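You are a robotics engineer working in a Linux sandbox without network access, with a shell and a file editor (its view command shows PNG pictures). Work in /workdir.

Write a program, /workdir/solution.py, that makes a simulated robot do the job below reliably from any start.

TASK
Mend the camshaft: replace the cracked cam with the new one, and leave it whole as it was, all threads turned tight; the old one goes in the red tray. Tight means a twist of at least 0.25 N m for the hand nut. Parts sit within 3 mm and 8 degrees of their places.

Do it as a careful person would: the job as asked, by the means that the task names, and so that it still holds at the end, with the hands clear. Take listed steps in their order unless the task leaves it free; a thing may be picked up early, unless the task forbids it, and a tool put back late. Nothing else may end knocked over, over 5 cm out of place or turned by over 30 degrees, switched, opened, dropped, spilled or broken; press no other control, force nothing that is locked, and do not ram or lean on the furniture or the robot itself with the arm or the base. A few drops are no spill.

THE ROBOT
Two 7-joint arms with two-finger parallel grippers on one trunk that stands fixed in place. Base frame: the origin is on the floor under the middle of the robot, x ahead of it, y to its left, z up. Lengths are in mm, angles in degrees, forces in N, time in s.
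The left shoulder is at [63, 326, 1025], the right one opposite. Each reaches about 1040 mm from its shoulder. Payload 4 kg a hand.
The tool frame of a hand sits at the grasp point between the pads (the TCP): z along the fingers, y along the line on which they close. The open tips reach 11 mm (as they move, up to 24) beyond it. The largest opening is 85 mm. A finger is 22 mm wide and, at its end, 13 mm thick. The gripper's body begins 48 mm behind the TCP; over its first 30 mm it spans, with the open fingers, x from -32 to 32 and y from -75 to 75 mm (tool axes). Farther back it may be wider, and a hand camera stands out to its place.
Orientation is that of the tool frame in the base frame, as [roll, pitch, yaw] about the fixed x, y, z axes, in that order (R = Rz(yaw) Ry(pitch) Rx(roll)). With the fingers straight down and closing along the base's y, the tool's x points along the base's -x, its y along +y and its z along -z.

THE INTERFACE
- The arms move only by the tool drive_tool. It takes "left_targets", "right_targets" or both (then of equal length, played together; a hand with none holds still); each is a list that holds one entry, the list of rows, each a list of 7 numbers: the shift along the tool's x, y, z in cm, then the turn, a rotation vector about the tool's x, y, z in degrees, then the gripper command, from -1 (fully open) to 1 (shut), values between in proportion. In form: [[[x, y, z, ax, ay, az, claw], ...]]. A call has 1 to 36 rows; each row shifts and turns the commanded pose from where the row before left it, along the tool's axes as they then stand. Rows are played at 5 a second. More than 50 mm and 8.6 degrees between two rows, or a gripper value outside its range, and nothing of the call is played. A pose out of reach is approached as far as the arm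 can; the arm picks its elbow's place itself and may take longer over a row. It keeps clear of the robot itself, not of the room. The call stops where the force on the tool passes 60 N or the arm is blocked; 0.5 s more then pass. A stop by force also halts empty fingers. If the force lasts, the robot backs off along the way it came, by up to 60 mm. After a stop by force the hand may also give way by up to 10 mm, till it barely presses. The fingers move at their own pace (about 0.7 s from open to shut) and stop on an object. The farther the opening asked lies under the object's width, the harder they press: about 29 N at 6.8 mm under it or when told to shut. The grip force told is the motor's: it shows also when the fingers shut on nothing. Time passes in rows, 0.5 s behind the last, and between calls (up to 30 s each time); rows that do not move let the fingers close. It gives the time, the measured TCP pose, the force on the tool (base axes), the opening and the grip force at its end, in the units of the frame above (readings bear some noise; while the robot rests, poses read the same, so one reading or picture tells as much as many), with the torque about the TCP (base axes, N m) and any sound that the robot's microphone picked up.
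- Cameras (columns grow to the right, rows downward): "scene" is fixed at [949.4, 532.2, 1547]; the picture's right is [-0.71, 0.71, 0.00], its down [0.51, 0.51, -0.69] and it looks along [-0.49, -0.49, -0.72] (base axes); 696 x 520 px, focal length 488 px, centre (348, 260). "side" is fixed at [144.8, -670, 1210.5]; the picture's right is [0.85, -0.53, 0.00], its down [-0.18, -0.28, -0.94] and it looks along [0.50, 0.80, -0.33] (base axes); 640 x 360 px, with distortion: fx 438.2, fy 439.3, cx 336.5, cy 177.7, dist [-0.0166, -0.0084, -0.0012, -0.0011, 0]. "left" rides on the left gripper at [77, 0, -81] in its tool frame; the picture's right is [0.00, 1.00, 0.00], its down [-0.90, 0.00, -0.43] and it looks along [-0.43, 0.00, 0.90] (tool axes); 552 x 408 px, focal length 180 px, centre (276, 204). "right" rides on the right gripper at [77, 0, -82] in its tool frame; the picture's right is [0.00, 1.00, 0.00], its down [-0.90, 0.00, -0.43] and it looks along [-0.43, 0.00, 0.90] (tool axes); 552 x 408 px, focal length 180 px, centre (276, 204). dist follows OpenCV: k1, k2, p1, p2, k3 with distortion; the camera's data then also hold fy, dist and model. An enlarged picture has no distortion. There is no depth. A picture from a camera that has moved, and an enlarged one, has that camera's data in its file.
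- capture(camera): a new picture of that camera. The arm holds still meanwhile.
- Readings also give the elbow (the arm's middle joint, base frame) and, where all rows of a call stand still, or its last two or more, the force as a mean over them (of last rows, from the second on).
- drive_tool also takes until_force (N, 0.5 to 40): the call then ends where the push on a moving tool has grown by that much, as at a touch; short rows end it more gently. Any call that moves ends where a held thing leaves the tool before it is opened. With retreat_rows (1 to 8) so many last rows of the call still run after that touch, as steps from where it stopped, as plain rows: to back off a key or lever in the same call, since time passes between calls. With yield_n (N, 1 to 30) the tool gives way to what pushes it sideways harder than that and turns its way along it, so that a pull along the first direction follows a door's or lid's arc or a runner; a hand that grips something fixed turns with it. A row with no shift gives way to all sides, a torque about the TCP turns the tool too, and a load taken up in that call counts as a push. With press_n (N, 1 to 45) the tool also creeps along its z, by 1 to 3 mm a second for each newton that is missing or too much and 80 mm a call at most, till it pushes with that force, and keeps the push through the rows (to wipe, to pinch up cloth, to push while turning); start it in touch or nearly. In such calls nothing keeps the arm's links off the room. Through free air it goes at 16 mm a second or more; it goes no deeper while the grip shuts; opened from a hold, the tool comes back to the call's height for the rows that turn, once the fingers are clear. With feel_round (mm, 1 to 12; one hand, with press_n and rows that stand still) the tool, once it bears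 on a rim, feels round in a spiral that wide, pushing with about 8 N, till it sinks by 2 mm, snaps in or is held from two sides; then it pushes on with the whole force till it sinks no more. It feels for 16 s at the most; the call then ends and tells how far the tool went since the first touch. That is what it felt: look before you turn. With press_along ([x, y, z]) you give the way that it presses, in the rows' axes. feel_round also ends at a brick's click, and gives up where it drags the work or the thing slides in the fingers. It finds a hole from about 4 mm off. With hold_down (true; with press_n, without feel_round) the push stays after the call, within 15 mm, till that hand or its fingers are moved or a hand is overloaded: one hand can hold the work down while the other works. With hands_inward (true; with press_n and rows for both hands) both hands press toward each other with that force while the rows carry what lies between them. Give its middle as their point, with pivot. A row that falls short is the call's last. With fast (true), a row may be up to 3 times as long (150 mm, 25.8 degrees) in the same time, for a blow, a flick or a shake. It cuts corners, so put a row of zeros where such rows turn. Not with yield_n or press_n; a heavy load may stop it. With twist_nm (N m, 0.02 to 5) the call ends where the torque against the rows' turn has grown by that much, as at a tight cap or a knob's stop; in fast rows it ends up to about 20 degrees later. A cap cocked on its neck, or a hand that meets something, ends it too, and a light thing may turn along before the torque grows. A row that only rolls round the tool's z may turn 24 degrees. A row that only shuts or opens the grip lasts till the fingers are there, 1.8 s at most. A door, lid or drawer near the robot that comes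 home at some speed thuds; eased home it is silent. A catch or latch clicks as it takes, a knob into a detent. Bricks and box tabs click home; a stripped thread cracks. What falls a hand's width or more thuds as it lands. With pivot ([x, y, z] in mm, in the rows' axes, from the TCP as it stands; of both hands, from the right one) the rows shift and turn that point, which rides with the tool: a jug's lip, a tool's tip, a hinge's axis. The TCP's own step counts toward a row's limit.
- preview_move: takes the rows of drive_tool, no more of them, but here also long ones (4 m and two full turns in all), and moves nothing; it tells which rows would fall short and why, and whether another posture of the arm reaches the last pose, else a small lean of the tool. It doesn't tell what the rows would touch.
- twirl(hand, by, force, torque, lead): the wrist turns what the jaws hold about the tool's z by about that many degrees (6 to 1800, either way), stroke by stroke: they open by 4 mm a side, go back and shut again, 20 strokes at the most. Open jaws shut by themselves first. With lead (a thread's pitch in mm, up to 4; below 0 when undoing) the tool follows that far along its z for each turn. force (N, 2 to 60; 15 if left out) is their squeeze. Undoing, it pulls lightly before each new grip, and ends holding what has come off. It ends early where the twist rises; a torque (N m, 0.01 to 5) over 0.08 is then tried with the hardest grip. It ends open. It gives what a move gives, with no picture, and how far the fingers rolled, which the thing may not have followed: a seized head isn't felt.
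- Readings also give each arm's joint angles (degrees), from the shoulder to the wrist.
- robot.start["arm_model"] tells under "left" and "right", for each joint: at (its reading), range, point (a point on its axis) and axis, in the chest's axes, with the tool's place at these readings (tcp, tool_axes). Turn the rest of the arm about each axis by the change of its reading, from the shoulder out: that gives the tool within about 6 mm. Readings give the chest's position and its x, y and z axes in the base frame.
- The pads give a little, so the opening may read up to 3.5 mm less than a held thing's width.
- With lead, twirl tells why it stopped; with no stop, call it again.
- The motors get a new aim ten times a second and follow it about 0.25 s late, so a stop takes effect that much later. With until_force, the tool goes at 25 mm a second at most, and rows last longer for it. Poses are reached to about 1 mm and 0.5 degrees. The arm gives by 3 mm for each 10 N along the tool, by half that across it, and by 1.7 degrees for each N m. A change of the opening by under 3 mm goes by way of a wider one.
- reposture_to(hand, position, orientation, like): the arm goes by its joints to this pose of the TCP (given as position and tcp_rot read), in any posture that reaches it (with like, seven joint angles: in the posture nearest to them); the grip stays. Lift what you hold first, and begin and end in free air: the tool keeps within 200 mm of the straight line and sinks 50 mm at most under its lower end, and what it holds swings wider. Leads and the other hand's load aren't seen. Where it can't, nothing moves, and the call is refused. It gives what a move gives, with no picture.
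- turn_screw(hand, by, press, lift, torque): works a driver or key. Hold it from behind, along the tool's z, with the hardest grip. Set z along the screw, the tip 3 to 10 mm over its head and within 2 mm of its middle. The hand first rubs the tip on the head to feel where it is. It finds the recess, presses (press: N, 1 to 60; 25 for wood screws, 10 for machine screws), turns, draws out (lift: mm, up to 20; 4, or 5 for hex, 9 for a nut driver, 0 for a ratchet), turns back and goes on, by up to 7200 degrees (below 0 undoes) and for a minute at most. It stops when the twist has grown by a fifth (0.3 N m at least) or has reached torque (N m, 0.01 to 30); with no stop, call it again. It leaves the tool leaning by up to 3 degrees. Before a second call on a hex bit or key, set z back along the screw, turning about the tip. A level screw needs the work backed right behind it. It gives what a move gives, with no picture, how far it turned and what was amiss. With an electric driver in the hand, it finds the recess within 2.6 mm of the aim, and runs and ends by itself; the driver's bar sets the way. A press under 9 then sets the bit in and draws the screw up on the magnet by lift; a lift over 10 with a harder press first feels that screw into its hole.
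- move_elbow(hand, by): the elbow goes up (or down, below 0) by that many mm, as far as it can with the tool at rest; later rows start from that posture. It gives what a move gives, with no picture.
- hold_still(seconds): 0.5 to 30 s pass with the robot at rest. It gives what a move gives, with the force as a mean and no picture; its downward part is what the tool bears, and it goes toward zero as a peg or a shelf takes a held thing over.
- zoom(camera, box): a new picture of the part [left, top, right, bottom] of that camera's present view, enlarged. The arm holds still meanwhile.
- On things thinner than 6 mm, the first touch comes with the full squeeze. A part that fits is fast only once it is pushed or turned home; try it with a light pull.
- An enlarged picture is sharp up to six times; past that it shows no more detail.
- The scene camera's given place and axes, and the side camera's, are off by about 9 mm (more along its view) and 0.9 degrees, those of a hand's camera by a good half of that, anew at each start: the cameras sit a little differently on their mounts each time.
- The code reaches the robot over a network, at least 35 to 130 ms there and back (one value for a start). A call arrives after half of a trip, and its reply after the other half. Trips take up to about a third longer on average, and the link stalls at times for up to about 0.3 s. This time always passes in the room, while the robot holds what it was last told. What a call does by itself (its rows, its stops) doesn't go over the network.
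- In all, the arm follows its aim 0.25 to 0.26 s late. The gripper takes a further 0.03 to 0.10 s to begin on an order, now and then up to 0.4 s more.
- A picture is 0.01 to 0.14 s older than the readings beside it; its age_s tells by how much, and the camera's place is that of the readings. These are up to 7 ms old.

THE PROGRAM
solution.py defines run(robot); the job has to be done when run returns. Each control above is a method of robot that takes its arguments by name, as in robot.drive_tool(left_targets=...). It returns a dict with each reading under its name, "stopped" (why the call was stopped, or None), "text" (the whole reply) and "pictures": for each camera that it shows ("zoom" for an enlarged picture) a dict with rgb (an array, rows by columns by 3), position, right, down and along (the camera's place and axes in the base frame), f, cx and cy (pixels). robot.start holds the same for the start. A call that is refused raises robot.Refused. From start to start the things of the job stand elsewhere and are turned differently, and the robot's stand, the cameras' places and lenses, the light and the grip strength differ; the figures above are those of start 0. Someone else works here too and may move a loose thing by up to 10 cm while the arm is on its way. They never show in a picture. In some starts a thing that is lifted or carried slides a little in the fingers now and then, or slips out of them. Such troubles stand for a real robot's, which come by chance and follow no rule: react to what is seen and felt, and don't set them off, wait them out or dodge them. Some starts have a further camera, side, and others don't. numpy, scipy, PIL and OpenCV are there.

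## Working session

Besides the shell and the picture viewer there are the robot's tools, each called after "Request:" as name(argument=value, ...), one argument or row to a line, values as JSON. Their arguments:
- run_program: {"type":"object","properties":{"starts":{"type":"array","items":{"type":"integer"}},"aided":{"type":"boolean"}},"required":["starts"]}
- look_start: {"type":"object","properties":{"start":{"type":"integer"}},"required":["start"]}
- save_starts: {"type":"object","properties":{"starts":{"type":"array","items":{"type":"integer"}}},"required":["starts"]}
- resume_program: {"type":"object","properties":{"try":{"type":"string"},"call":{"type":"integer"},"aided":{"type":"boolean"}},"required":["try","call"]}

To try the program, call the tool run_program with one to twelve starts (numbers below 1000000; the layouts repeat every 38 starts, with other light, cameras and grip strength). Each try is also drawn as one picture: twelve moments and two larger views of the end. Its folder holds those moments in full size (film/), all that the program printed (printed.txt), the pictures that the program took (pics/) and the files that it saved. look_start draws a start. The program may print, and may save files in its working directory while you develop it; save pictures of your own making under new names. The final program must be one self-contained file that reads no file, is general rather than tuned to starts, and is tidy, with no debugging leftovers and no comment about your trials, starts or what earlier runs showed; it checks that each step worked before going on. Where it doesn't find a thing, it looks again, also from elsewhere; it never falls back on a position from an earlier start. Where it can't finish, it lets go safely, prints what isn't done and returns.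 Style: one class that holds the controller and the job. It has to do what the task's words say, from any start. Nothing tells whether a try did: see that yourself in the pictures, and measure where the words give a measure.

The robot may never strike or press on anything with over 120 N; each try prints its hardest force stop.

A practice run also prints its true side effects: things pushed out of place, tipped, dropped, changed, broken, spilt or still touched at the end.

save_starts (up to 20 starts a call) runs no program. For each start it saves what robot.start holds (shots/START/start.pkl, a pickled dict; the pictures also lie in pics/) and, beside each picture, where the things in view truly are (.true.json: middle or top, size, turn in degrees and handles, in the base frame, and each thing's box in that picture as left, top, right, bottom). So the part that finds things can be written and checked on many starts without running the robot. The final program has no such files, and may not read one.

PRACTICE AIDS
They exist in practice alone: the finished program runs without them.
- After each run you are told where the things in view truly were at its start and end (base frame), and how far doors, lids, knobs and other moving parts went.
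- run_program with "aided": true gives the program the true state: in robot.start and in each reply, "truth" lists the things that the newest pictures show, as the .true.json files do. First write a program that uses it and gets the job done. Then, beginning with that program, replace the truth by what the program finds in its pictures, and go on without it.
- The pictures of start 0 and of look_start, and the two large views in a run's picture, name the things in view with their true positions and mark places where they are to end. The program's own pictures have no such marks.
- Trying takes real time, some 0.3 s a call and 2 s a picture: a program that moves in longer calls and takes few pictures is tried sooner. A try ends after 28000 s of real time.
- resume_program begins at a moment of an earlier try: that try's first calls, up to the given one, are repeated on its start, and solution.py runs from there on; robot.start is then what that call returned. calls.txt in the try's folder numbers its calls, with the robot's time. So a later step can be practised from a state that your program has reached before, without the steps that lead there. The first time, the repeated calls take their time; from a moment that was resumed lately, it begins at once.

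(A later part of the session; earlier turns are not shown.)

```bash
cd /workdir && ls && cat build.sh && tail -5 solution.py && wc -l src/*.py solution.py dev/final_025.py
```

```text
build.sh
dev
pics
res.sh
runs
shots
solution.py
src
src_v1
src_v2
start0
#!/bin/sh
cd /workdir
cat src/a_head.py src/a2_init.py src/b_vision.py src/b2_table.py src/c_survey.py src/d_plan.py src/e_job.py > dev/sol.py
if [ "$1" = final ]; then cp dev/sol.py solution.py; else cat dev/sol.py dev/${1:-dbg}.py > solution.py; fi
python3 -m pyflakes dev/sol.py 2>/dev/null; python3 -c "import ast;ast.parse(open('/workdir/solution.py').read())"; wc -l dev/sol.py
        _pk.dump(dict(log=Dev.LOG,maps=(x.cells,x.room,x.inland),end=x.snap(),first=x.first),open('log.pkl','wb'))

def run(robot):
    finish(Dev(Count(robot)))
DROPS=3
   322 src/a2_init.py
   155 src/a_head.py
    87 src/b2_table.py
   244 src/b_vision.py
   211 src/c_survey.py
   206 src/d_plan.py
   326 src/e_job.py
  1657 solution.py
  1541 dev/final_025.py
  4749 total
```

```bash
cd /workdir && cat src/a_head.py src/a2_init.py
```

```text
"""Mend the upright camshaft: swap the cracked cam for the new one and rebuild the stack.

Lengths are in mm and angles in degrees. A pose is a pair (position, rotation matrix).
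A part's frame lies at the middle of its lower face, z along its bore, x toward a cam's nose.
"""
import functools
import itertools

import cv2
import numpy as np
from scipy import ndimage
from scipy.optimize import least_squares
from scipy.spatial.transform import Rotation

UP = np.array([0.0, 0.0, 1.0])
HANDS = ('left', 'right')
MIRROR = {'left': -1, 'right': 1}
WRIST = 310.0  # from the TCP back to the middle of the wrist
JOINT_MARGINS = np.array([[8, 8, 8, 16, 8, 6, 10], [-8, -8, -8, -5, -8, -6, -10]])

# The fixture, with heights above the table.
PLATE_HALF, PLATE_TOP = 65.0, 8.0
BOLTS = np.array([[53.0, 53.0, 11.0], [-53.0, 53.0, 11.0], [-53.0, -53.0, 11.0], [53.0, -53.0, 11.0]])
STUD_TOP = 154.0
SHAFT = ((30.0, 25.0), (132.0, 11.5), (STUD_TOP, 6.0))  # top and radius of its collar, square and stud
THREAD, PITCH, TORQUE = 9.0, 1.5, 0.45  # the nut's travel, its pitch, and the twist it is tightened to in N m
TRAY_HALF, TRAY_RIM, TRAY_FLOOR = np.array([75.0, 60.0]), 35.0, 4.0


def turn(axis, angle):
    """Rotation matrix about a unit axis."""
    return cv2.Rodrigues(np.asarray(axis, float) * np.radians(angle))[0]


def rotvec(matrix):
    return Rotation.from_matrix(matrix).as_rotvec(degrees=True)


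def from_rotvec(vector):
    return Rotation.from_rotvec(vector, degrees=True).as_matrix()


def wrap(angle, period=360.0):
    return (angle + period / 2) % period - period / 2


def bearing(vector):
    return float(np.degrees(np.arctan2(vector[1], vector[0])))


def heading(angle):
    return np.array([np.cos(np.radians(angle)), np.sin(np.radians(angle)), 0.0])


def attitude(azimuth, tilt):
    """Tool axes with the fingers leaning from straight down toward the azimuth, camera uppermost."""
    return turn(UP, azimuth) @ turn([0, 1, 0], -tilt) @ np.diag([1.0, -1.0, -1.0])


def compose(a, b):
    return a[0] + a[1] @ b[0], a[1] @ b[1]


def invert(a):
    return -a[1].T @ a[0], a[1].T


def raised(pose, by):
    return pose[0] + by * UP, pose[1]


def facing(rotation):
    """Azimuth of a tool: the level direction square to the line on which its fingers close."""
    return bearing(np.cross(UP, rotation[:, 1]))


def middle_of(part, pose):
    return pose[0] + pose[1] @ [part['lobe'], 0, part['height'] / 2]


def upturned(part, pose):
    return compose(pose, (part['height'] * UP, turn([1, 0, 0], 180)))


def swung(pose, pivot, rotation):
    return pivot + rotation @ (pose[0] - pivot), rotation @ pose[1]


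def resting(part, rotation, spot):
    """Pose of a part, so turned, that stands or lies on level ground with its bore's middle over a spot."""
    rise = part['height'] if abs(rotation[2, 2]) > 0.7 else part['width']
    return spot + rise / 2 * UP - part['height'] / 2 * rotation[:, 2], rotation


def tip_reach(opening):
    """How far the finger tips stand beyond the TCP."""
    return 24.0 - 13.0 * (opening / 85.0) ** 2


def circle(radius, start=0.0, stop=360.0):
    angles = np.radians(np.linspace(start, stop, 73))
    return radius * np.column_stack([np.cos(angles), np.sin(angles)])


def contour(corners, spacing):
    """Evenly spaced points and tangents along an anticlockwise closed polygon."""
    corners = np.vstack([corners, corners[:1]])
    run = np.r_[0, np.cumsum(np.linalg.norm(np.diff(corners, axis=0), axis=1))]
    along = np.arange(spacing / 2, run[-1], spacing)
    points, ahead = (np.column_stack([np.interp(s, run, corners[:, 0]), np.interp(s, run, corners[:, 1]), 0 * s])
                     for s in (along, along + 0.01))
    return points, (ahead - points) / np.linalg.norm(ahead - points, axis=1, keepdims=True)


def rims(part, pose):
    """Points round the lower and the upper edge of a part."""
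    return np.vstack([contour(part['outline'], 8.0)[0] + z * UP for z in (0, part['height'])]) @ pose[1].T + pose[0]


def lattice(box):
    """Points that fill a box, given by its limits in x, y and z."""
    sides = (np.linspace(a, b, int(abs(b - a) / 16) + 2) for a, b in zip(box[::2], box[1::2]))
    return np.stack(np.meshgrid(*sides), -1).reshape(-1, 3)


def wrist_hull():
    """Points over the flange and the ball of the wrist, in the tool frame."""
    points = lattice((-95, 95, -95, 95, -WRIST - 95, -155))
    ball = np.linalg.norm(points + WRIST * UP, axis=1)
    flange = (np.linalg.norm(points[:, :2], axis=1) < 55) & (points[:, 2] > -230)
    return points[flange | ((ball > 80) & (ball < 96))]


WRIST_HULL = wrist_hull()
CAM_OUTLINE = np.vstack([circle(20.9, 50, 310), [[42.8, -8.6], [44.6, -7.4], [45.3, -5.5],
                                                 [45.3, 5.5], [44.6, 7.4], [42.8, 8.6]]])
CAM_BORE = 8.5 * np.array([[1.0, 1.0], [-1.0, 1.0], [-1.0, -1.0], [1.0, -1.0]])

# width: between the pads; grip: height of the finger tips above the part's foot; lobe: how far its middle lies
# off the bore; skirt: height at which its flank begins; face: size of its top face, as a share of the outline;
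# side: how it is turned when it lies on its side.
PLAIN = dict(height=16.0, grip=3.0, lobe=0.0, skirt=0.0, face=1.0, keyed=False, side=turn([0, 1, 0], 90))
CAM = dict(PLAIN, outline=CAM_OUTLINE, bore=CAM_BORE, width=42.0, lobe=12.2, keyed=True,
           side=turn([0, 1, 0], 17) @ turn([1, 0, 0], 90))
SPACER = dict(PLAIN, outline=circle(14.9), bore=circle(12.2), width=30.0, height=60.0, grip=43.0)
BUSH = dict(PLAIN, outline=circle(17.9), bore=circle(12.2), width=36.0)
NUT = dict(PLAIN, outline=circle(20.7), bore=circle(5.25), width=42.0, height=24.0, grip=8.0, skirt=8.4, face=0.98)
NUT_HUB = 15.7  # radius of the nut below its skirt

# Styles of grasp with their costs: the fingers' lean from the vertical, and how much higher than usual they hold.
STYLES = {(30, 0.0): 0.0, (15, 0.0): 0.6, (0, 0.0): 1.0, (0, 7.0): 4.0, (55, 0.0): 1.5, (62, 0.0): 2.0}
WIDE, NARROW = 20.0, 12.0  # how much wider than a part the fingers open: as a rule, and in a tight place


class CamshaftRepair:
    """Controller and job."""

    def __init__(self, robot):
        self.robot = robot
        self.now = dict(robot.start)
        self.arms = robot.start['arm_model']
        self.chest = (np.array(robot.start['chest position']), np.array(robot.start['chest axes']).T)
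        self.shoulder = {h: self.chest[0] + self.chest[1] @ self.arms[h]['point'][1] for h in HANDS}
        self.base, self.nose = None, None
        self.mount, self.fixture, self.tone = {}, {}, {}
        self.aim = {h: self.pose(h) for h in HANDS}
        self.claw = {h: -1.0 for h in HANDS}
        self.hand = None
        self.held, self.hold, self.span, self.gape = None, None, None, None
        self.first = {c: self.view_of(robot.start['pictures'][c], c) for c in ('scene',) + HANDS}
        self.lens = {h: compose(invert(self.pose(h)), self.first[h]['told']) for h in HANDS}
        self.tray, self.cells, self.room, self.inland = None, None, None, None
        self.tight = True

        # where: 'shaft', 'hand', 'table', 'tray', 'astray' (seen, but lying awkwardly) or None (to be looked for).
        def part(name, shape, seat, colour, tilts, where='shaft'):
            return dict(shape, name=name, seat=seat, colour=colour, tilts=tilts, where=where,
                        pose=None, tried=[], leads=[])

        self.cracked = part('cracked cam', CAM, 30.0, 'brown', (55, 62))
        self.spare = part('new cam', CAM, 30.0, 'pale', (55, 62), where=None)
        self.spacer = part('spacer tube', SPACER, 46.0, 'pale or dark', (30,))
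        self.cam = part('upper cam', CAM, 106.0, 'pale', (0, 15, 30))
        self.bush = part('bearing bush', BUSH, 122.0, 'brown', (0, 15, 30))
        self.nut = part('hand nut', NUT, 138.0, 'dark', (0,))
        self.parts = [self.cracked, self.spare, self.spacer, self.cam, self.bush, self.nut]

    @property
    def table(self):
        return self.base[2]

    def seat_of(self, part):
        return self.base + part['seat'] * UP, turn(UP, self.nose)

    def place_of(self, part):
        return self.seat_of(part) if part['where'] == 'shaft' else part['pose']

    # ------------------------------------------------------------------ arms

    def call(self, control, **arguments):
        reply = getattr(self.robot, control)(**arguments)
        self.now.update(reply)
        return reply

    def offset(self, hand):
        """What to add to a hand's readings so that both hands have the fixture at the same place."""
        return self.base - self.fixture[hand] if hand in self.fixture else np.zeros(3)

    def pose(self, hand):
        rotation = Rotation.from_euler('xyz', self.now[hand + '_tcp_rot'], degrees=True).as_matrix()
        return self.now[hand + '_position'] + self.offset(hand), rotation

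    def outward(self, hand, point):
        """Bearing of a point from the hand's shoulder."""
        return bearing(point - self.shoulder[hand])

    def chain(self, hand, joints):
        """Tool pose, joint axes and joint places at the given joint angles."""
        arm, link, axes, places = self.arms[hand], self.chest, [], []
        for axis, point, angle in zip(np.array(arm['axis']), np.array(arm['point']), joints - np.array(arm['at'])):
            axes.append(link[1] @ axis)
            places.append(link[0] + link[1] @ point)
            rotation = turn(axis, angle)
            link = compose(link, (point - rotation @ point, rotation))
        return compose(link, (np.array(arm['tcp']), np.array(arm['tool_axes']).T)), np.array(axes), np.array(places)

    def solve(self, hand, goal, joints):
        """Elbow-up joint angles for a pose, well inside the joints' ranges, or None."""
        low, high = np.array(self.arms[hand]['range']).T + JOINT_MARGINS
        joints = np.array(joints, float)
        for _ in range(30):
            (position, rotation), axes, places = self.chain(hand, joints)
            error = np.r_[(goal[0] - position) / 300, np.radians(rotvec(goal[1] @ rotation.T))]
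            if np.linalg.norm(error) < 0.004:
                return joints
            jacobian = np.vstack([np.cross(axes, position - places).T / 300, axes.T]) * [1, 1, 0, 1, 1, 1, 1]
            step = np.degrees(jacobian.T @ np.linalg.solve(jacobian @ jacobian.T + 1e-3 * np.eye(6), error))
            joints = np.clip(joints + step * min(1.0, 25 / np.abs(step).max()), low, high)
        return None

    def posture(self, hand, goal, flipped):
        """Joint angles for a pose with the wrist bent down or, for steep side grasps, flipped up."""
        if np.linalg.norm(goal[0] - WRIST * goal[1][:, 2] - self.shoulder[hand]) > 735:
            return None
        outward = self.outward(hand, goal[0])
        swivel = 0 if flipped else wrap(facing(goal[1]) - outward)
        seed = [outward * MIRROR[hand], 40, 0, 90, 0, -45 if flipped else 55, swivel * MIRROR[hand]]
        joints = self.solve(hand, goal, seed)
        return joints if joints is not None and joints[5] * (-1 if flipped else 1) > 10 else None

    def path(self, hand, start, goal, stride, swing, eased=False):
        """Poses from start to goal, turning about the vertical the way that the last joint has room for."""
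        outward = [self.outward(hand, p) for p, _ in (start, goal)]
        swivel = [wrap(facing(r) - out) for (_, r), out in zip((start, goal), outward)]
        yaw = swivel[1] - swivel[0] + wrap(outward[1] - outward[0])
        lean = rotvec(start[1].T @ turn(UP, -yaw) @ goal[1])
        count = max(np.linalg.norm(goal[0] - start[0]) / stride, (abs(yaw) + np.linalg.norm(lean)) / swing, 1.0)
        shares = np.linspace(0, 1, int(np.ceil(count * (1.5 if eased else 1))) + 1)[1:]
        if eased:
            shares = shares ** 2 * (3 - 2 * shares)
        return [(start[0] + s * (goal[0] - start[0]), turn(UP, s * yaw) @ start[1] @ from_rotvec(s * lean))
                for s in shares]

    def rows(self, hand, poses):
        steps = (compose(invert(a), b) for a, b in zip([self.aim[hand]] + poses, poses))
        return [[*(shift / 10).tolist(), *rotvec(rotation).tolist(), self.claw[hand]] for shift, rotation in steps]

    def in_reach(self, hand, goals):
        """Whether the arm, as it stands, can pass through these poses."""
        poses = [p for a, b in zip([self.aim[hand]] + goals, goals) for p in self.path(hand, a, b, 200, 45)]
        reply = self.robot.preview_move(**{hand + '_targets': [self.rows(hand, poses)[:36]]})
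        return 'every row is in reach' in reply['text']

    def move(self, goal, stride=45.0, touch=None, hand=None):
        """Go straight to a pose. Returns True where a touch of the given force ended the move."""
        hand = hand or self.hand
        return self.follow(hand, self.path(hand, self.aim[hand], goal, stride, 8.0, eased=touch is None), touch)

    def follow(self, hand, poses, touch=None):
        """Drive through the poses and check that the hand arrives. Returns True where a touch ended the move."""
        start, goal = self.aim[hand], poses[-1]
        rows = self.rows(hand, poses) + [[0.0] * 6 + [self.claw[hand]]] * 3
        options = {'until_force': touch} if touch else {}
        for first in range(0, len(rows), 36):
            reply = self.call('drive_tool', **{hand + '_targets': [rows[first:first + 36]]}, **options)
            if reply['stopped'] or 'out of reach' in reply['text']:
                self.aim[hand] = self.pose(hand)
                self.check_hold(str(reply['stopped']))
                if touch and 'as much as was asked' in str(reply['stopped']):
                    way = (goal[0] - start[0]) / max(np.linalg.norm(goal[0] - start[0]), 1e-6)
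                    self.aim[hand] = (start[0] + way * (way @ (self.aim[hand][0] - start[0])), goal[1])
                    return True
                raise RuntimeError(reply['stopped'] or f'the {hand} hand fell short of its aim')
        position, rotation = self.pose(hand)
        trust = 0.0 if np.linalg.norm(self.force(hand)) > 1.5 else 0.4
        self.aim[hand] = (goal[0] + trust * (position - goal[0]),
                          from_rotvec(trust * rotvec(rotation @ goal[1].T)) @ goal[1])
        self.check_hold()
        if np.linalg.norm(position - goal[0]) > 10:
            self.aim[hand] = (position, rotation)
            raise RuntimeError(f'the {hand} arm is held up')
        return False

    def unwind(self, hand):
        """Roll the hand back where its last joint is near the end of its range."""
        wound = self.now[hand + '_joint angles'][6] * MIRROR[hand]
        if abs(wound) > 100:
            position, rotation = self.aim[hand]
            self.follow(hand, [(position, rotation @ turn(UP, angle)) for angle in np.linspace(0, wound, 17)[1:]])

    def force(self, hand):
        return np.array(self.now.get(hand + '_mean force', self.now[hand + '_force']))

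    def fingers(self, opening):
        """Ask for an opening; returns the one reached."""
        hand = self.hand
        self.claw[hand] = float(np.clip(1 - 2 * opening / 85, -1, 1))
        return self.call('drive_tool', **{hand + '_targets': [[[0.0] * 6 + [self.claw[hand]]] * 3]})[hand + '_opening']

    def check_hold(self, why=''):
        """Make sure that a held part is still between the fingers."""
        if self.held and (self.now[self.hand + '_opening'] < self.span - 5.5 or 'left the tool' in why):
            part, self.held = self.held, None
            part.update(where=None, pose=compose(self.pose(self.hand), self.hold))
            self.fingers(self.gape)
            raise RuntimeError(f"the {part['name']} slipped out of the fingers")

    def reposture(self, hand, goal, flipped):
        """Go to a pose by the joints; returns whether the arm could."""
        joints = self.posture(hand, goal, flipped)
        like = {} if joints is None else {'like': joints.tolist()}
        angles = Rotation.from_matrix(goal[1]).as_euler('xyz', degrees=True)
        try:
            self.call('reposture_to', hand=hand, position=(goal[0] - self.offset(hand)).tolist(),
                      orientation=angles.tolist(), **like)
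        except self.robot.Refused:
            return False
        self.aim[hand] = self.pose(hand)
        return True

    def rest_pose(self, hand, flipped):
        """High up, and off to the hand's own side of the work."""
        azimuth = self.outward(hand, self.base) + (50 if hand == 'left' else -50)
        position = self.shoulder[hand] + (600 if flipped else 350) * heading(azimuth)
        return np.r_[position[:2], self.table + 380], attitude(azimuth, 60 if flipped else 0)

    def flipped(self, hand):
        return self.now[hand + '_joint angles'][5] < 0

    def withdraw(self, hand):
        """Take a hand up and away from the work."""
        goal = self.rest_pose(hand, self.flipped(hand))
        if np.linalg.norm(self.aim[hand][0] - goal[0]) < 30:
            return
        climb = self.table + 230 - self.aim[hand][0][2]
        if climb > 5:
            inward = 0.4 * max(climb - 60, 0) * heading(self.outward(hand, self.aim[hand][0]))
            above = raised(self.aim[hand], climb)
            self.move(above if self.in_reach(hand, [above]) else (above[0] - inward, above[1]), hand=hand)
        for _ in range(3):
            if self.in_reach(hand, [goal]):
                return self.move(goal, hand=hand)
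            if self.reposture(hand, goal, self.flipped(hand)):
                return None
            halfway = ((self.aim[hand][0] + goal[0]) / 2, self.aim[hand][1])
            if self.in_reach(hand, [halfway]):
                self.move(halfway, hand=hand)
        raise RuntimeError(f'the {hand} hand cannot withdraw')

    def ready(self, flipped, goals):
        """Whether the working arm is in an easy posture of this kind, from which it reaches the given poses."""
        joints = self.now[self.hand + '_joint angles']
        easy = self.flipped(self.hand) == flipped and joints[1] > -25 and abs(joints[2]) < 55
        return easy and self.in_reach(self.hand, self.route(goals[0]) + goals[1:])

    def engage(self, hand, flipped, goals):
        """Make this the working hand, in a posture from which it reaches the given poses."""
        self.withdraw('left' if hand == 'right' else 'right')
        self.hand = hand
        if self.ready(flipped, goals):
            return True
        self.withdraw(hand)
        front = (goals[0][0] - 80 * heading(self.outward(hand, goals[0][0])))[:2]
        for goal in ((np.r_[front, self.table + 340], goals[0][1]), self.rest_pose(hand, flipped)):
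            if self.posture(hand, goal, flipped) is not None and self.reposture(hand, goal, flipped):
                break
        return self.in_reach(hand, self.route(goals[0]) + goals[1:])

    # ------------------------------------------------------------------ keeping clear

    def obstacles(self, but=None):
        """Upright prisms: middle with the height of the top, yaw, half sides, rounding."""
        prisms = [(self.base + PLATE_TOP * UP, self.nose, (PLATE_HALF, PLATE_HALF), 0.0)]
        prisms += [(self.base + turn(UP, self.nose) @ bolt + UP, 0.0, (0, 0), 7.0) for bolt in BOLTS]
        prisms += [(self.base + top * UP, 0.0, (0, 0), radius) for top, radius in SHAFT]
        if self.tray:
            for k in range(4):
                yaw = bearing(self.tray[1][:, 0]) + 90 * k
                wall = self.tray[0] + (TRAY_HALF[k % 2] + 1) * heading(yaw) + TRAY_RIM * UP
                prisms.append((wall, yaw, (3, TRAY_HALF[1 - k % 2]), 3.0))
        for part in self.parts:
            if part is not but and part['where'] in ('shaft', 'table', 'tray'):
                pose = self.place_of(part)
                prisms.append((middle_of(part, pose) + part['height'] / 2 * UP, bearing(pose[1][:, 0]),
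                               (part['lobe'], 0), part['width'] / 2))
            elif part is not but and part['where'] == 'astray':
                points = rims(part, part['pose'])
                middle, sides, yaw = cv2.minAreaRect(points[:, :2].astype(np.float32))
                prisms.append((np.r_[middle, points[:, 2].max()], yaw, np.array(sides) / 2 - 6, 8.0))
        return prisms

    def on_axis(self, position):
        return np.linalg.norm((position - self.base)[:2]) < 10

    def in_tray(self, points):
        if self.tray is None:
            return False
        return (np.abs((points - self.tray[0]) @ self.tray[1])[..., :2] < TRAY_HALF - 8).all(-1)

    def ground(self, points):
        """Height of what lies under these points: the table, the plate or the tray's floor."""
        on_plate = (np.abs((points - self.base) @ turn(UP, self.nose))[..., :2] < PLATE_HALF).all(-1)
        return self.table + PLATE_TOP * on_plate + TRAY_FLOOR * self.in_tray(points)

    @staticmethod
    def hull(opening):
        """Points that fill the hand and cover the wrist, in the tool frame."""
        pad, tip = opening / 2, tip_reach(opening)
        boxes = [(-20, 20, -44, 44, -100, -47), (-55, -31, -17, 17, -120, -80), (65, 99, -13, 13, -116, -81),
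                 (-38, 38, -38, 38, -150, -100), (38, 78, -45, 45, -165, -137)]
        for s in (1, -1):
            boxes += [(-11, 11, s * pad, s * (pad + 13), tip - 40, tip), (-9, 9, s * 62, s * 76, -95, -30),
                      (-14, 14, s * (pad + 4), s * (pad + 33), tip - 57, tip - 38)]
        return np.vstack([lattice(box) for box in boxes] + [WRIST_HULL])

    @staticmethod
    def beside(points, prism):
        """Level distance of points from a prism."""
        top, yaw, half, rounding = prism
        return np.linalg.norm(np.maximum(np.abs((points - top) @ turn(UP, yaw))[..., :2] - half, 0), axis=-1) - rounding

    def clearance(self, points, prisms, terrain=True):
        """Least gap between the points and the prisms, or what rises behind the bare table."""
        gap = np.inf
        behind = points[(points - self.base) @ heading(self.nose) < -40]
        if terrain and self.inland is not None and len(behind):
            rise = np.minimum(-2.5 * (self.charted(self.inland, behind) + 10), 280)
            gap = np.min(behind[:, 2] - self.table - rise, where=rise > 0, initial=gap)
        for prism in prisms:
            gap = min(gap, np.maximum(self.beside(points, prism), points[:, 2] - prism[0][2]).min())
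        return gap

    def route(self, goal):
        """Poses on a low, clear way to a goal: up, across and down or, with a load, aslant beside the shaft."""
        hand, start = self.hand, self.aim[self.hand]
        points, prisms = self.hull(self.now[hand + '_opening']), self.obstacles()

        def free(a, b):
            swept = np.vstack([points @ r.T + p for p, r in self.path(hand, a, b, 12, 8)])
            return self.clearance(swept, prisms) > 10 and swept[:, 2].min() > self.table + 20

        if self.held:
            points = np.vstack([points, rims(self.held, compose(self.hold, (-2 * UP, np.eye(3))))])
            low, high = sorted((start, goal), key=lambda pose: pose[0][2])
            for aside in (40, 55, 70, 90) if self.on_axis(compose(high, self.hold)[0]) else ():
                corner = (high[0] + aside * heading(bearing(low[0] - high[0])), high[1])
                if free(start, corner) and free(corner, goal):
                    return [corner, goal]
        for z in np.arange(min(start[0][2], goal[0][2], self.table + 290), self.table + 300, 10.0):
            over = [raised(end, max(z - end[0][2], 0)) for end in (start, goal)]
            if free(*over):
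                break
        return [o for o, end in zip(over, (start, goal)) if o[0][2] > end[0][2] + 1] + [goal]

    def travel(self, goal):
        hand, stops = self.hand, [self.aim[self.hand]] + self.route(goal)
        self.follow(hand, [p for a, b in zip(stops, stops[1:]) for p in self.path(hand, a, b, 40.0, 8.0, eased=True)])
```

```bash
cd /workdir && cat src/d_plan.py; diff dev/final_025.py dev/sol.py
```

```text
    # ------------------------------------------------------------------ planning

    @staticmethod
    def grasp(part, position, style, azimuth):
        """Tool pose whose pads meet an upright part on its axis, with the finger tips at its grip height."""
        tilt, higher = style
        rotation, inset = attitude(azimuth, tilt), 11 * np.clip(tilt / 45, -1, 1)
        height = part['grip'] + higher + (11 - abs(inset)) * np.sin(np.radians(abs(tilt)))
        return position + height * UP - rotation @ [-inset, 0, tip_reach(part['width'])], rotation

    def headroom(self, position):
        """How far a part rises from this place before it moves sideways."""
        return self.table + STUD_TOP + 14 - position[2] if self.on_axis(position) else TRAY_RIM + 12

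    def strain(self, part, position, manner, azimuths):
        """Rough cost of grasps at a place from several azimuths: how far the arm twists and stretches."""
        hand, _, (tilt, higher) = manner
        off = np.abs(wrap(azimuths - self.outward(hand, position)))
        lean, angles = np.radians(tilt), np.radians(azimuths)
        along = np.sin(lean) * np.column_stack([np.cos(angles), np.sin(angles), 0 * angles]) - np.cos(lean) * UP
        wrists = position + (30 + self.headroom(position)) * UP - (WRIST + 20) * along
        reach = np.linalg.norm(wrists - self.shoulder[hand], axis=1)
        allowed = not self.on_axis(position) or (tilt in part['tilts'] and not higher)
        possible = allowed & (reach < 740) & (off <= (140 if tilt < 30 else 105 - tilt))
        return np.where(possible, off / (90 - tilt) + np.maximum(reach - 630, 0) / 60, np.inf)

    def hindrance(self, part, position, manner, azimuth):
        """Further cost of one grasp, from the gap round the open hand; infinite where the arm cannot take it."""
        hand, flipped, style = manner
        tool = self.grasp(part, position, style, azimuth)
        prisms = [p for p in self.obstacles(but=part) if p[0][2] > position[2] + part['grip'] + style[1] - 1]
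        gap = self.clearance(self.hull(part['width'] + WIDE) @ tool[1].T + tool[0], prisms)
        lifts = (0, self.headroom(position), max(self.table + 170 - tool[0][2], 0))
        if (gap < 3 or self.cramped(hand, tool, tool)
                or any(self.posture(hand, raised(tool, z), flipped) is None for z in lifts)):
            return np.inf
        return max(11 - gap, 0) / 1.5 + self.repeats(part, tool)

    @staticmethod
    def repeats(part, tool):
        """Cost of a grasp that is much like those that have failed on this part."""
        return sum(max(4 - np.linalg.norm(rotvec(tool[1].T @ other)) / 12, 0) for other in part['tried'])

    def cramped(self, hand, start, goal):
        """Whether the straight way between two tool poses takes the wrist too near the shoulder."""
        wrists = np.array([p - WRIST * r[:, 2] for p, r in self.path(hand, start, goal, 60, 45)])
        return np.linalg.norm((wrists - self.shoulder[hand])[:, :2], axis=1).min() < 245

    def spots(self, part):
        """Places on the bare table, clear of everything else, as (cost, position), best first."""
        cells = self.cells[::3, ::3][self.room[::3, ::3] > 42]
        cells = cells[np.linalg.norm(cells - self.base, axis=1) < 460]
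        exposed = np.maximum(110 - self.charted(self.inland, cells), 0)
        costs = np.linalg.norm(cells - self.base, axis=1) / 90 + exposed / 35
        prisms, spots = self.obstacles(but=part), []
        for k in np.argsort(costs):
            position = np.r_[cells[k, :2], self.table]
            if (len(spots) < 36 and all(np.linalg.norm(position - other) > 50 for _, other in spots)
                    and self.clearance(position[None] - 200 * UP, prisms, terrain=False) > 68 + part['lobe']):
                spots.append((costs[k], position))
        return spots

    def plans(self, part, where):
        """First legs of the cheapest ways to take a part somewhere, regrasping on the table where need be.

        The search runs over places and yaws in steps of 10 degrees, and checks a grasp in full only once a way uses it.
        A leg is (hand, flipped wrist, style, azimuth at the start, kind of goal, pose there, azimuth there).
        """
        start = self.place_of(part)
        places = [(None, 0.0, start[0])] + [('table', *spot) for spot in self.spots(part)]
        if where == 'shaft':
            places.append((where, 0.0, self.seat_of(part)[0]))
        elif where == 'tray':
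            places += [(where, abs(x) / 30, self.tray[0] + self.tray[1] @ [x, 0, TRAY_FLOOR]) for x in (0, -15, 15)]
        kinds, tolls, positions = (np.array(column) for column in zip(*places))
        manners = [(h, f, s) for h in HANDS for f in (False, True) for s in STYLES if s[0] >= 30 or not f]
        steps = np.arange(36)
        twists = steps[np.abs(wrap(10 * steps, 180)) <= 20] if part['keyed'] else steps
        first = int(round((bearing(start[1][:, 0]) - self.nose) / 10)) % 36
        azimuths = np.tile(self.nose + 10.0 * steps, (len(places), 1))
        azimuths[0] += wrap(bearing(start[1][:, 0]) - azimuths[0, first])
        cost = np.array([[self.strain(part, p, m, a) for m in manners] for p, a in zip(positions, azimuths)])
        effort = np.array([4 + STYLES[s] + 0.8 * (h != self.hand) + 1.5 * (f != (s[0] > 45)) for h, f, s in manners])
        holding = effort[:, None] + part['keyed'] * (wrap(10 * twists, 180) / 18) ** 2
        askew = np.where((steps == 0) | (where != 'shaft'), 0.0, np.inf if part['keyed'] else 3.0)
        final = np.where(kinds == where, tolls, np.inf)[:, None] + askew
        checked = set()
        while True:
            to_go, levels = final, []
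            for _ in range(3):
                put = cost[:, :, None] + to_go[:, None, (steps - twists[:, None]) % 36]
                take = cost[:, :, (steps + twists[:, None]) % 36] + (put.min((0, 3)) + holding)[..., None]
                to_go = np.minimum(final, take.min((1, 2)) + np.where(kinds == 'table', tolls, np.inf)[:, None])
                levels.insert(0, (take, put))
            if take[0, :, :, first].min() == np.inf:
                return
            place, yaw, grasps = 0, first, []
            for take, put in levels:
                m, t = np.unravel_index(take[place, :, :, yaw].argmin(), holding.shape)
                goal, a = np.unravel_index(put[:, m, t].argmin(), azimuths.shape)
                grasps += [(place, m, (yaw + twists[t]) % 36), (goal, m, a)]
                place, yaw = goal, (a - twists[t]) % 36
                if final[place, yaw] < np.inf:
                    break
            for p, m, a in set(grasps) - checked:
                cost[p, m, a] += self.hindrance(part, positions[p], manners[m], azimuths[p, a])
            tools = [self.grasp(part, positions[p], manners[m][2], azimuths[p, a]) for p, m, a in grasps]
            for k in range(0, len(grasps), 2):
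                if self.cramped(manners[grasps[k][1]][0], *tools[k:k + 2]):
                    cost[grasps[k if kinds[grasps[k + 1][0]] == 'shaft' else k + 1]] = np.inf
            if checked.issuperset(grasps) and all(cost[grasp] < np.inf for grasp in grasps):
                (_, m, a), (goal, _, b) = grasps[:2]
                pose = (positions[goal], turn(UP, azimuths[goal, b] - azimuths[0, a]) @ start[1])
                yield *manners[m], azimuths[0, a], kinds[goal], pose, azimuths[goal, b]
                cost[0, m] += 2.0
                cost[goal, m] += 1.0
            checked.update(grasps)

    def awkwardness(self, part, tool, span):
        """Cost of a tool pose from the gaps round the open hand; infinite where it would touch something."""
        points = self.hull(span + NARROW) @ tool[1].T + tool[0]
        prisms, floor = self.obstacles(but=part), self.table + TRAY_FLOOR * self.in_tray(tool[0])
        if points[:, 2].min() < floor + 1.5 or self.clearance(points, prisms) < 1.5:
            return np.inf
        gap = self.clearance(points, [p for p in prisms if p[0][2] > points[:, 2].min()])
        return max(12 - gap, 0) / 1.5 if gap > 3 else np.inf

    def stretch(self, hand, flipped, tool):
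        """Cost of a tool pose for an arm: how far it twists and stretches; infinite where it cannot."""
        if any(self.posture(hand, raised(tool, z), flipped) is None for z in (0, 50)):
            return np.inf
        reach = np.linalg.norm(tool[0] - WRIST * tool[1][:, 2] - self.shoulder[hand])
        return (abs(wrap(facing(tool[1]) - self.outward(hand, tool[0]))) / 70 + max(reach - 630, 0) / 60
                + 0.8 * (hand != self.hand) + 1.0 * (flipped != self.flipped(hand)))

    def holds(self, part, only=None):
        """Grasps on a part however it lies, each as (cost, the part's pose, the tool's pose, width between the pads).

        Steep and endwise grasps on a lying part cost more, since it has to be laid down and taken anew after them.
        """
        pose, lying = part['pose'], abs(part['pose'][1][2, 2]) < 0.7
        reverse = upturned(part, pose)
        ends, tilts = [(pose, pose)], (-25, -15, -7, 0, 15, 30, 45, 55, 65) + (78, 90, 105) * int(lying)
        if pose[1][2, 2] < -0.7:
            ends, tilts = [(pose, reverse)], (-25, -30)
        elif lying and part is not self.nut:
            ends.append((reverse, reverse))
        sides = [(0.0, 0.0, a) for a in range(0, 360, 15) if not part['keyed'] or abs(wrap(a, 180)) <= 15]
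        if part['keyed']:
            sides += [(part['lobe'], 3.5 * lying, a) for a in ((73, -73) if lying else (90, -90))]
        choices = itertools.product(ends, only or tilts, (0.0, 5.0), sides)
        for (end, frame), tilt, higher, (along, deeper, azimuth) in choices:
            span = part['width'] + 2 * along
            point = along * heading(0) + (deeper + np.clip((tilt - 65) / 3, 0, 7)) * heading(azimuth)
            tool = compose(frame, self.grasp(dict(part, width=span), point, (tilt, higher), azimuth))
            yield abs(tilt - 15) / 40 + higher / 3 + along / 10 + 10 * (tilt > 65), end, tool, span
        if lying and not part['keyed'] and not only:
            foot, lengthwise = middle_of(part, pose) - part['width'] / 2 * UP, bearing(pose[1][:, 2])
            for tilt, side in itertools.product((-20, 0, 15, 30, 45, 55), (90, -90)):
                tool = self.grasp(dict(width=part['height'], grip=3.0), foot, (tilt, 0.0), lengthwise + side)
                yield 12 + abs(tilt) / 40, pose, tool, part['height']

    def rescues(self, part):
        """Ways to take a part that leans, lies on its side or is hemmed in, best first, with those tried before last.

        Each is (hand, flipped wrist, the part's pose, the tool's pose, width between the pads).
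        """
        grasps = [(cost + 3 * abs(tool[1][2, 1]) + self.repeats(part, tool) + self.awkwardness(part, tool, span),
                   end, tool, span)
                  for cost, end, tool, span in self.holds(part) if tool[1][2, 2] < -0.35 and abs(tool[1][2, 1]) < 0.45]
        ways = []
        for cost, end, tool, span in sorted(grasps, key=lambda grasp: grasp[0]):
            if cost < min([way[0] + 1.0 for way in ways] + [np.inf]):
                ways += [(cost + self.stretch(h, f, tool), h, f, end, tool, span) for h in HANDS for f in (False, True)]
        return [way[1:] for way in sorted(ways, key=lambda way: way[0]) if way[0] < np.inf]

    def retaking(self, part, pose):
        """Cost of taking a part that lies so with a slanting grasp, from which it can be stood up."""
        grasps = [(self.awkwardness(part, tool, span), tool)
                  for _, _, tool, span in self.holds(dict(part, pose=pose), (55, 65))
                  if tool[1][2, 2] < -0.7 and abs(tool[1][2, 1]) < 0.14]
        return min((cost + self.stretch(h, f, tool) for cost, tool in grasps if cost < np.inf
                    for h in HANDS for f in (False, True)), default=np.inf)

    def berths(self, part, hand, hold, span):
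        """Ways to set down a part that sits so in this hand, best first, as (flipped wrist, pose).

        It is stood up if the hand can do that, else laid on its side where it can be taken again.
        """
        axis = hold[1][:, 2]
        tilt = np.degrees(np.arctan2(axis[0], -axis[2]))
        if abs(axis[1]) > 0.7:
            tilt = 0.0
        elif not -45 < tilt < 74:
            tilt = wrap(tilt + 70, 180) + 20
        ways = []
        for (cost, spot), off in itertools.product(self.spots(part)[:20], (0, 30, -30, 70, -70, 110, -110, 150, -150)):
            goal = resting(part, attitude(self.outward(hand, spot) + off, tilt) @ hold[1], spot)
            tool, bound = compose(raised(goal, 4.0), invert(hold)), min([way[0] + 1.0 for way in ways] + [np.inf])
            cost += self.awkwardness(part, tool, span)
            if cost < bound:
                costs = [cost + self.stretch(hand, f, tool) + 3 * (f != self.flipped(hand)) for f in (False, True)]
                again = self.retaking(part, goal) if min(costs) < bound and abs(goal[1][2, 2]) < 0.7 else 0.0
                ways += [(c + again, f, goal) for c, f in zip(costs, (False, True)) if c < bound]
        return [way[1:] for way in sorted(ways, key=lambda way: way[0]) if way[0] < np.inf]
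1054c1054,1055
<         if gap < 3 or any(self.posture(hand, raised(tool, z), flipped) is None for z in lifts):
---
>         if (gap < 3 or self.cramped(hand, tool, tool)
>                 or any(self.posture(hand, raised(tool, z), flipped) is None for z in lifts)):
1062a1064,1068
>     def cramped(self, hand, start, goal):
>         """Whether the straight way between two tool poses takes the wrist too near the shoulder."""
>         wrists = np.array([p - WRIST * r[:, 2] for p, r in self.path(hand, start, goal, 60, 45)])
>         return np.linalg.norm((wrists - self.shoulder[hand])[:, :2], axis=1).min() < 245
> 
1121c1127,1131
<             if checked.issuperset(grasps):
---
>             tools = [self.grasp(part, positions[p], manners[m][2], azimuths[p, a]) for p, m, a in grasps]
>             for k in range(0, len(grasps), 2):
>                 if self.cramped(manners[grasps[k][1]][0], *tools[k:k + 2]):
>                     cost[grasps[k if kinds[grasps[k + 1][0]] == 'shaft' else k + 1]] = np.inf
>             if checked.issuperset(grasps) and all(cost[grasp] < np.inf for grasp in grasps):
1431c1441
<         for hand, flipped, style, azimuth, kind, goal, there in itertools.islice(self.plans(part, where), 4):
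---
>         for hand, flipped, style, azimuth, kind, goal, there in itertools.islice(self.plans(part, where), 7):
```

```bash
cd /workdir && cat src/e_job.py
```

```text
    # ------------------------------------------------------------------ handling a part

    def carried(self):
        return compose(self.aim[self.hand], self.hold)

    def carrying(self, pose):
        """Tool pose that puts the held part at a pose."""
        return compose(pose, invert(self.hold))

    def regard(self):
        """See how the held part sits in the fingers. Returns False where it cannot be made out."""
        part, tool = self.held, self.pose(self.hand)
        guess = compose(tool, self.hold)
        pose, quality = self.fit_held(self.look(middle_of(part, guess), 105), part, guess, tool)
        if quality > 0.33:
            self.hold = compose(invert(tool), pose)
        return quality > 0.33

    def ease(self):
        """Give way to what pushes on the hand."""
        hand = self.hand
        for _ in range(3):
            self.call('hold_still', seconds=0.5)
            push = self.force(hand)
            if np.linalg.norm(push) < 3.0:
                break
            self.move((self.aim[hand][0] + np.clip(0.2 * push, -1.5, 1.5), self.aim[hand][1]))

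    def slide(self, foot):
        """Slide the held part along the shaft to that height, firmer where it rubs. Returns whether it got there."""
        for force in range(6, 19, 3):
            self.move(raised(self.aim[self.hand], foot - self.carried()[0][2]), stride=4.0, touch=force)
            if abs(foot - self.carried()[0][2]) < 2.5:
                return True
            self.ease()
        return False

    def bear_down(self, foot):
        """Lower the held part gently till it rests. Returns how far above the expected height that is."""
        touched = self.move(raised(self.aim[self.hand], foot - 9 - self.carried()[0][2]), stride=3.0, touch=4)
        return self.carried()[0][2] - foot if touched else -np.inf

    def feel_round(self):
        """Feel round with the held part, where it bears on the end of the shaft, till it sinks."""
        hand = self.hand
        self.ease()
        reply = self.call('drive_tool', **{hand + '_targets': [[[0.0] * 6 + [self.claw[hand]]] * 3]},
                          press_n=8, press_along=(-self.aim[hand][1][2]).tolist(), feel_round=4)
        self.aim[hand] = self.pose(hand)
        self.check_hold(str(reply['stopped']))

    def sinks_to(self, foot):
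        """Slide the held part down the shaft. Returns whether it comes to rest at about that height."""
        return (self.carried()[0][2] < foot + 3 or self.slide(foot + 3)) and abs(self.bear_down(foot)) < 5

    def let_go(self):
        """Open the fingers and rise clear of the part."""
        part, pose, self.held = self.held, self.carried(), None
        self.fingers(self.gape)
        self.rise(part, pose)

    def over(self, part, pose, tool):
        """The tool pose raised till the finger tips are clear of a part, and of the shaft if it sits on that."""
        tall = max(part['height'] * abs(pose[1][2, 2]), part['width'] * np.hypot(*pose[1][2, :2]))
        clear = max(middle_of(part, pose)[2] + tall / 2, self.table + STUD_TOP * self.on_axis(pose[0])) + 25
        return raised(tool, max(clear - tool[0][2] - tip_reach(part['width']) * tool[1][2, 2], 0))

    def rise(self, part, pose):
        if self.move(self.over(part, pose, self.aim[self.hand]), stride=5.0, touch=15):
            raise RuntimeError('the hand caught on something on its way up')

    def pick(self, part, tool, span):
        """Take hold of a part and lift it clear. Returns False where it no longer lies as it did."""
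        pose, origin = self.place_of(part), part['where']
        self.span, self.gape = span, span + (NARROW if origin == 'astray' else WIDE)
        part['tried'].append(tool[1])
        self.fingers(self.gape)
        self.travel(self.over(part, pose, tool))
        if origin != 'shaft':
            self.note(part, *self.sight(part, pose))
            change = compose(part['pose'], invert(pose))
            pose, tool = part['pose'], compose(change, tool)
            if (part['where'] != origin or np.linalg.norm(rotvec(change[1])) > 40
                    or (origin == 'astray' and self.awkwardness(part, raised(tool, 2.0), span) == np.inf)):
                return False
            self.move(self.over(part, pose, tool))
        blocked = self.move(tool, stride=4.0, touch=7) and self.aim[self.hand][0][2] > tool[0][2] + 3.5
        if not blocked and origin == 'shaft' and part is self.nut:
            self.undo(tool)
            pose = raised(pose, THREAD + 4)
        if blocked or abs(self.fingers(span - 12) - span) > 3.5:
            part.update(where=None, pose=pose)
            self.fingers(self.gape)
            self.rise(part, pose)
            raise RuntimeError(f"the fingers did not get hold of the {part['name']}")
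        self.held, self.hold = part, compose(invert(self.pose(self.hand)), pose)
        part['where'] = 'hand'
        if self.on_axis(pose[0]):
            self.ease()
        self.lift()
        return True

    def lift(self):
        """Raise the held part off the shaft, or off the table and out from under the cams."""
        hand, foot = self.hand, self.carried()[0]
        if self.on_axis(foot):
            if not self.slide(max(self.table + STUD_TOP + 14, foot[2])):
                name = self.held['name']
                self.release()
                raise RuntimeError(f'the {name} sticks on the shaft')
        elif foot[2] < self.table + 40:
            outward = middle_of(self.held, self.carried()) - self.base
            away = 85 - np.linalg.norm(outward[:2])
            if away > 0:
                self.move(raised(self.aim[hand], 5.0), stride=2.5, touch=8)
                position, rotation = self.aim[hand]
                self.move((position + away * heading(bearing(outward)), rotation), stride=4.0, touch=8)
            self.move(raised(self.aim[hand], 25.0), stride=10.0)
        if self.held is self.nut:
            self.unwind(hand)

    def check_tray(self):
        """Make sure that the tray is still under the hand."""
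        before, self.tray = self.tray, self.spot_tray([self.look(self.tray[0], 600)])
        if (self.tray is None or np.linalg.norm(self.tray[0] - before[0]) > 12
                or abs(wrap(bearing(self.tray[1][:, 0]) - bearing(before[1][:, 0]), 180)) > 12):
            raise RuntimeError('the tray is no longer where it was')

    def lay(self, goal, where):
        """Set the held part down on the table or in the tray."""
        part = self.held
        above = raised(goal, TRAY_RIM + 12 if where == 'tray' else 25)
        self.travel(self.carrying(above))
        if where == 'tray':
            self.check_tray()
        tolerance = 7 if self.regard() else 20
        self.move(self.carrying(above))
        if abs(self.bear_down(goal[0][2])) > tolerance:
            self.room[np.linalg.norm(self.cells - goal[0], axis=-1) < 50] = 0
            raise RuntimeError(f"the {part['name']} did not come to rest where it should")
        part.update(where=where, pose=goal, tried=[] if goal[1][2, 2] > 0.7 else part['tried'])
        self.let_go()
        self.note(part, *self.sight(part, goal))

    def mount_on(self, yaw):
        """Slide the held part down the shaft to its seat; the nut is screwed down."""
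        part = self.held
        seat = (self.seat_of(part)[0], turn(UP, self.nose if part['keyed'] else yaw))
        above = raised(seat, self.headroom(seat[0]))
        rest = seat[0][2] + THREAD * (part is self.nut)
        self.travel(self.carrying(above))
        for _ in range(3):
            if not self.regard():
                raise RuntimeError(f"the {part['name']} cannot be made out in the fingers")
            self.move(self.carrying(above))
            seated = self.sinks_to(rest)
            if not seated and self.carried()[0][2] > max(rest, self.table + SHAFT[1][0] - 4):
                self.feel_round()
                seated = self.sinks_to(rest)
            if seated:
                part.update(where='shaft', tried=[])
                return self.tighten() if part is self.nut else self.let_go()
            self.lift()
        raise RuntimeError(f"the {part['name']} does not go down to its seat")

    # ------------------------------------------------------------------ the hand nut

    def twirl(self, by, torque):
        """Turn the nut between the fingers; returns the angle rolled and why it stopped."""
        hand = self.hand
        reply = self.call('twirl', hand=hand, by=by, force=30, torque=torque, lead=np.sign(by) * PITCH)
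        self.aim[hand] = self.pose(hand)
        self.claw[hand] = float(1 - 2 * self.now[hand + '_opening'] / 85)
        return reply['fingers rolled'], str(reply['stopped'] or '')

    def undo(self, tool):
        """Unscrew the nut till it is free in the fingers. One that is loose or binds is turned in a little first."""
        breakaway, inward, turned = 2.2 * TORQUE if self.tight else 1.5 * TORQUE, not self.tight, 0.0
        self.tight = False
        for _ in range(9):
            by, torque = (360, TORQUE / 2) if inward else (-720, breakaway if turned < 180 else TORQUE)
            rolled, why = self.twirl(by, torque)
            if 'come off' in why:
                return
            turned, inward = turned - rolled, bool(why) and not inward
            self.fingers(self.gape)
            self.unwind(self.hand)
            self.move(raised(tool, np.clip(turned / 360 * PITCH, 0, THREAD)))
        self.nut.update(where=None, pose=self.seat_of(self.nut))
        raise RuntimeError('the hand nut does not come off')

    def tighten(self):
        """Screw the nut down from the top of its thread, till it takes the full torque at the bottom."""
        nut, hand, self.held = self.nut, self.hand, None
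        self.fingers(self.gape)
        tool, travel = self.grasp(nut, self.seat_of(nut)[0], (0, 0.0), facing(self.aim[hand][1])), 0.0
        for _ in range(6):
            self.move(raised(tool, max(THREAD - travel, 0)))
            rolled, why = self.twirl(720, TORQUE)
            travel += rolled / 360 * PITCH
            self.fingers(self.gape)
            self.unwind(hand)
            if 'torque asked' in why:
                self.tight = travel > 0.75 * THREAD
                break
        self.rise(nut, self.seat_of(nut))
        if not self.tight:
            raise RuntimeError('the hand nut did not come tight on its seat')

    # ------------------------------------------------------------------ the job

    def transfer(self, part, where):
        """Take a part to the table, the tray or the shaft; where one grasp cannot do that, a step toward it."""
        start = self.place_of(part)
        for hand, flipped, style, azimuth, kind, goal, there in itertools.islice(self.plans(part, where), 7):
            take, put = self.grasp(part, start[0], style, azimuth), self.grasp(part, goal[0], style, there)
            high = max(tool[0][2] + self.headroom(pose[0]) for tool, pose in ((take, start), (put, goal)))
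            over = [raised(tool, high - tool[0][2]) for tool in (take, put)]
            if self.engage(hand, flipped, [over[0], take, *over, put]):
                if not self.pick(part, take, part['width']):
                    return None
                return self.mount_on(bearing(goal[1][:, 0])) if kind == 'shaft' else self.lay(goal, kind)
        if part['where'] == 'table':
            part['where'] = 'astray'
        raise RuntimeError(f"neither hand can take the {part['name']} to the {where}")

    def rescue(self, part):
        """Pick up a part that lies awkwardly or, where no grasp is free, a neighbour that hems it in."""
        gaps = [(np.linalg.norm(middle_of(p, p['pose']) - middle_of(part, part['pose'])), p)
                for p in self.parts if p['where'] in ('table', 'astray')]
        for gap, target in sorted(gaps, key=lambda entry: entry[0]):
            for hand, flipped, pose, tool, span in self.rescues(target)[:6] if gap < 80 else ():
                if (self.berths(target, hand, compose(invert(tool), pose), span)
                        and self.engage(hand, flipped, [self.over(target, pose, tool), tool])):
                    target.update(where='astray', pose=pose)
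                    return self.pick(target, tool, span)
                target['tried'].append(tool[1])
        part['where'] = None
        raise RuntimeError(f"neither hand can get at the {part['name']}")

    def set_aside(self):
        """Put the held part down on a free place, if possible without swinging the arm into another posture."""
        part = self.held
        self.lift()
        self.regard()
        berths = self.berths(part, self.hand, self.hold, self.span)[:6]
        for reaches in (self.ready, functools.partial(self.engage, self.hand)):
            for flipped, goal in berths:
                if reaches(flipped, [self.carrying(raised(goal, 25)), self.carrying(goal)]):
                    return self.lay(goal, 'table')
        self.release()
        raise RuntimeError(f"there is no place in reach for the {part['name']}")

    def release(self):
        """Lower the held part onto whatever lies under it, and let go."""
        if self.held:
            self.bear_down(self.table)
            self.held.update(where=None, pose=self.carried())
            self.let_go()

    def next_move(self):
        """The next part to handle and where it goes, or None when the job is done."""
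        if self.cracked['where'] != 'tray':
            for part in (self.nut, self.bush, self.cam, self.spacer):
                if part['where'] == 'shaft':
                    return part, 'table'
            return self.cracked, 'tray'
        for part in (self.spare, self.spacer, self.cam, self.bush, self.nut):
            if part['where'] != 'shaft':
                return part, 'shaft'
        return None if self.tight else (self.nut, 'table')

    def step(self):
        """Do the next thing that the state of the work calls for."""
        lost, astray = ([part for part in self.parts if part['where'] == state] for state in (None, 'astray'))
        if self.inland is None:
            return self.survey()
        self.map_borders()
        if self.held:
            self.set_aside()
        elif lost:
            self.search(lost[0])
        elif self.tray is None:
            self.find_tray()
        elif astray and self.on_axis(astray[0]['pose'][0]):
            self.transfer(astray[0], 'table')
        elif astray:
            self.rescue(astray[0])
        else:
            self.transfer(*self.next_move())

    def attempt(self, action, *arguments):
        """Run one action; returns whether it went through."""
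        try:
            action(*arguments)
        except (RuntimeError, ValueError, self.robot.Refused) as trouble:
            print(f'Setback: {trouble}')
            return False
        return True

    def report(self):
        if self.cracked['where'] != 'tray':
            print('Not done: the cracked cam is not in the tray.')
        for part in self.parts:
            if part is not self.cracked and part['where'] != 'shaft':
                print(f"Not done: the {part['name']} is not on the shaft.")
        if not self.tight:
            print('Not done: the hand nut is not tight.')
        if not self.next_move():
            print('Done: the new cam is in, the hand nut is tight and the cracked cam lies in the tray.')

    def run(self):
        """Work till the job is done or setbacks pile up, then let go and take the hands clear."""
        setbacks = []
        while self.next_move() and len(setbacks) < 90 and sum(setbacks) < 16 and sum(setbacks[-5:]) < 5:
            setbacks.append(not self.attempt(self.step))
        self.attempt(self.release)
        if self.base is not None:
            for hand in HANDS:
                self.attempt(self.withdraw, hand)
        self.report()


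def run(robot):
    CamshaftRepair(robot).run()
```

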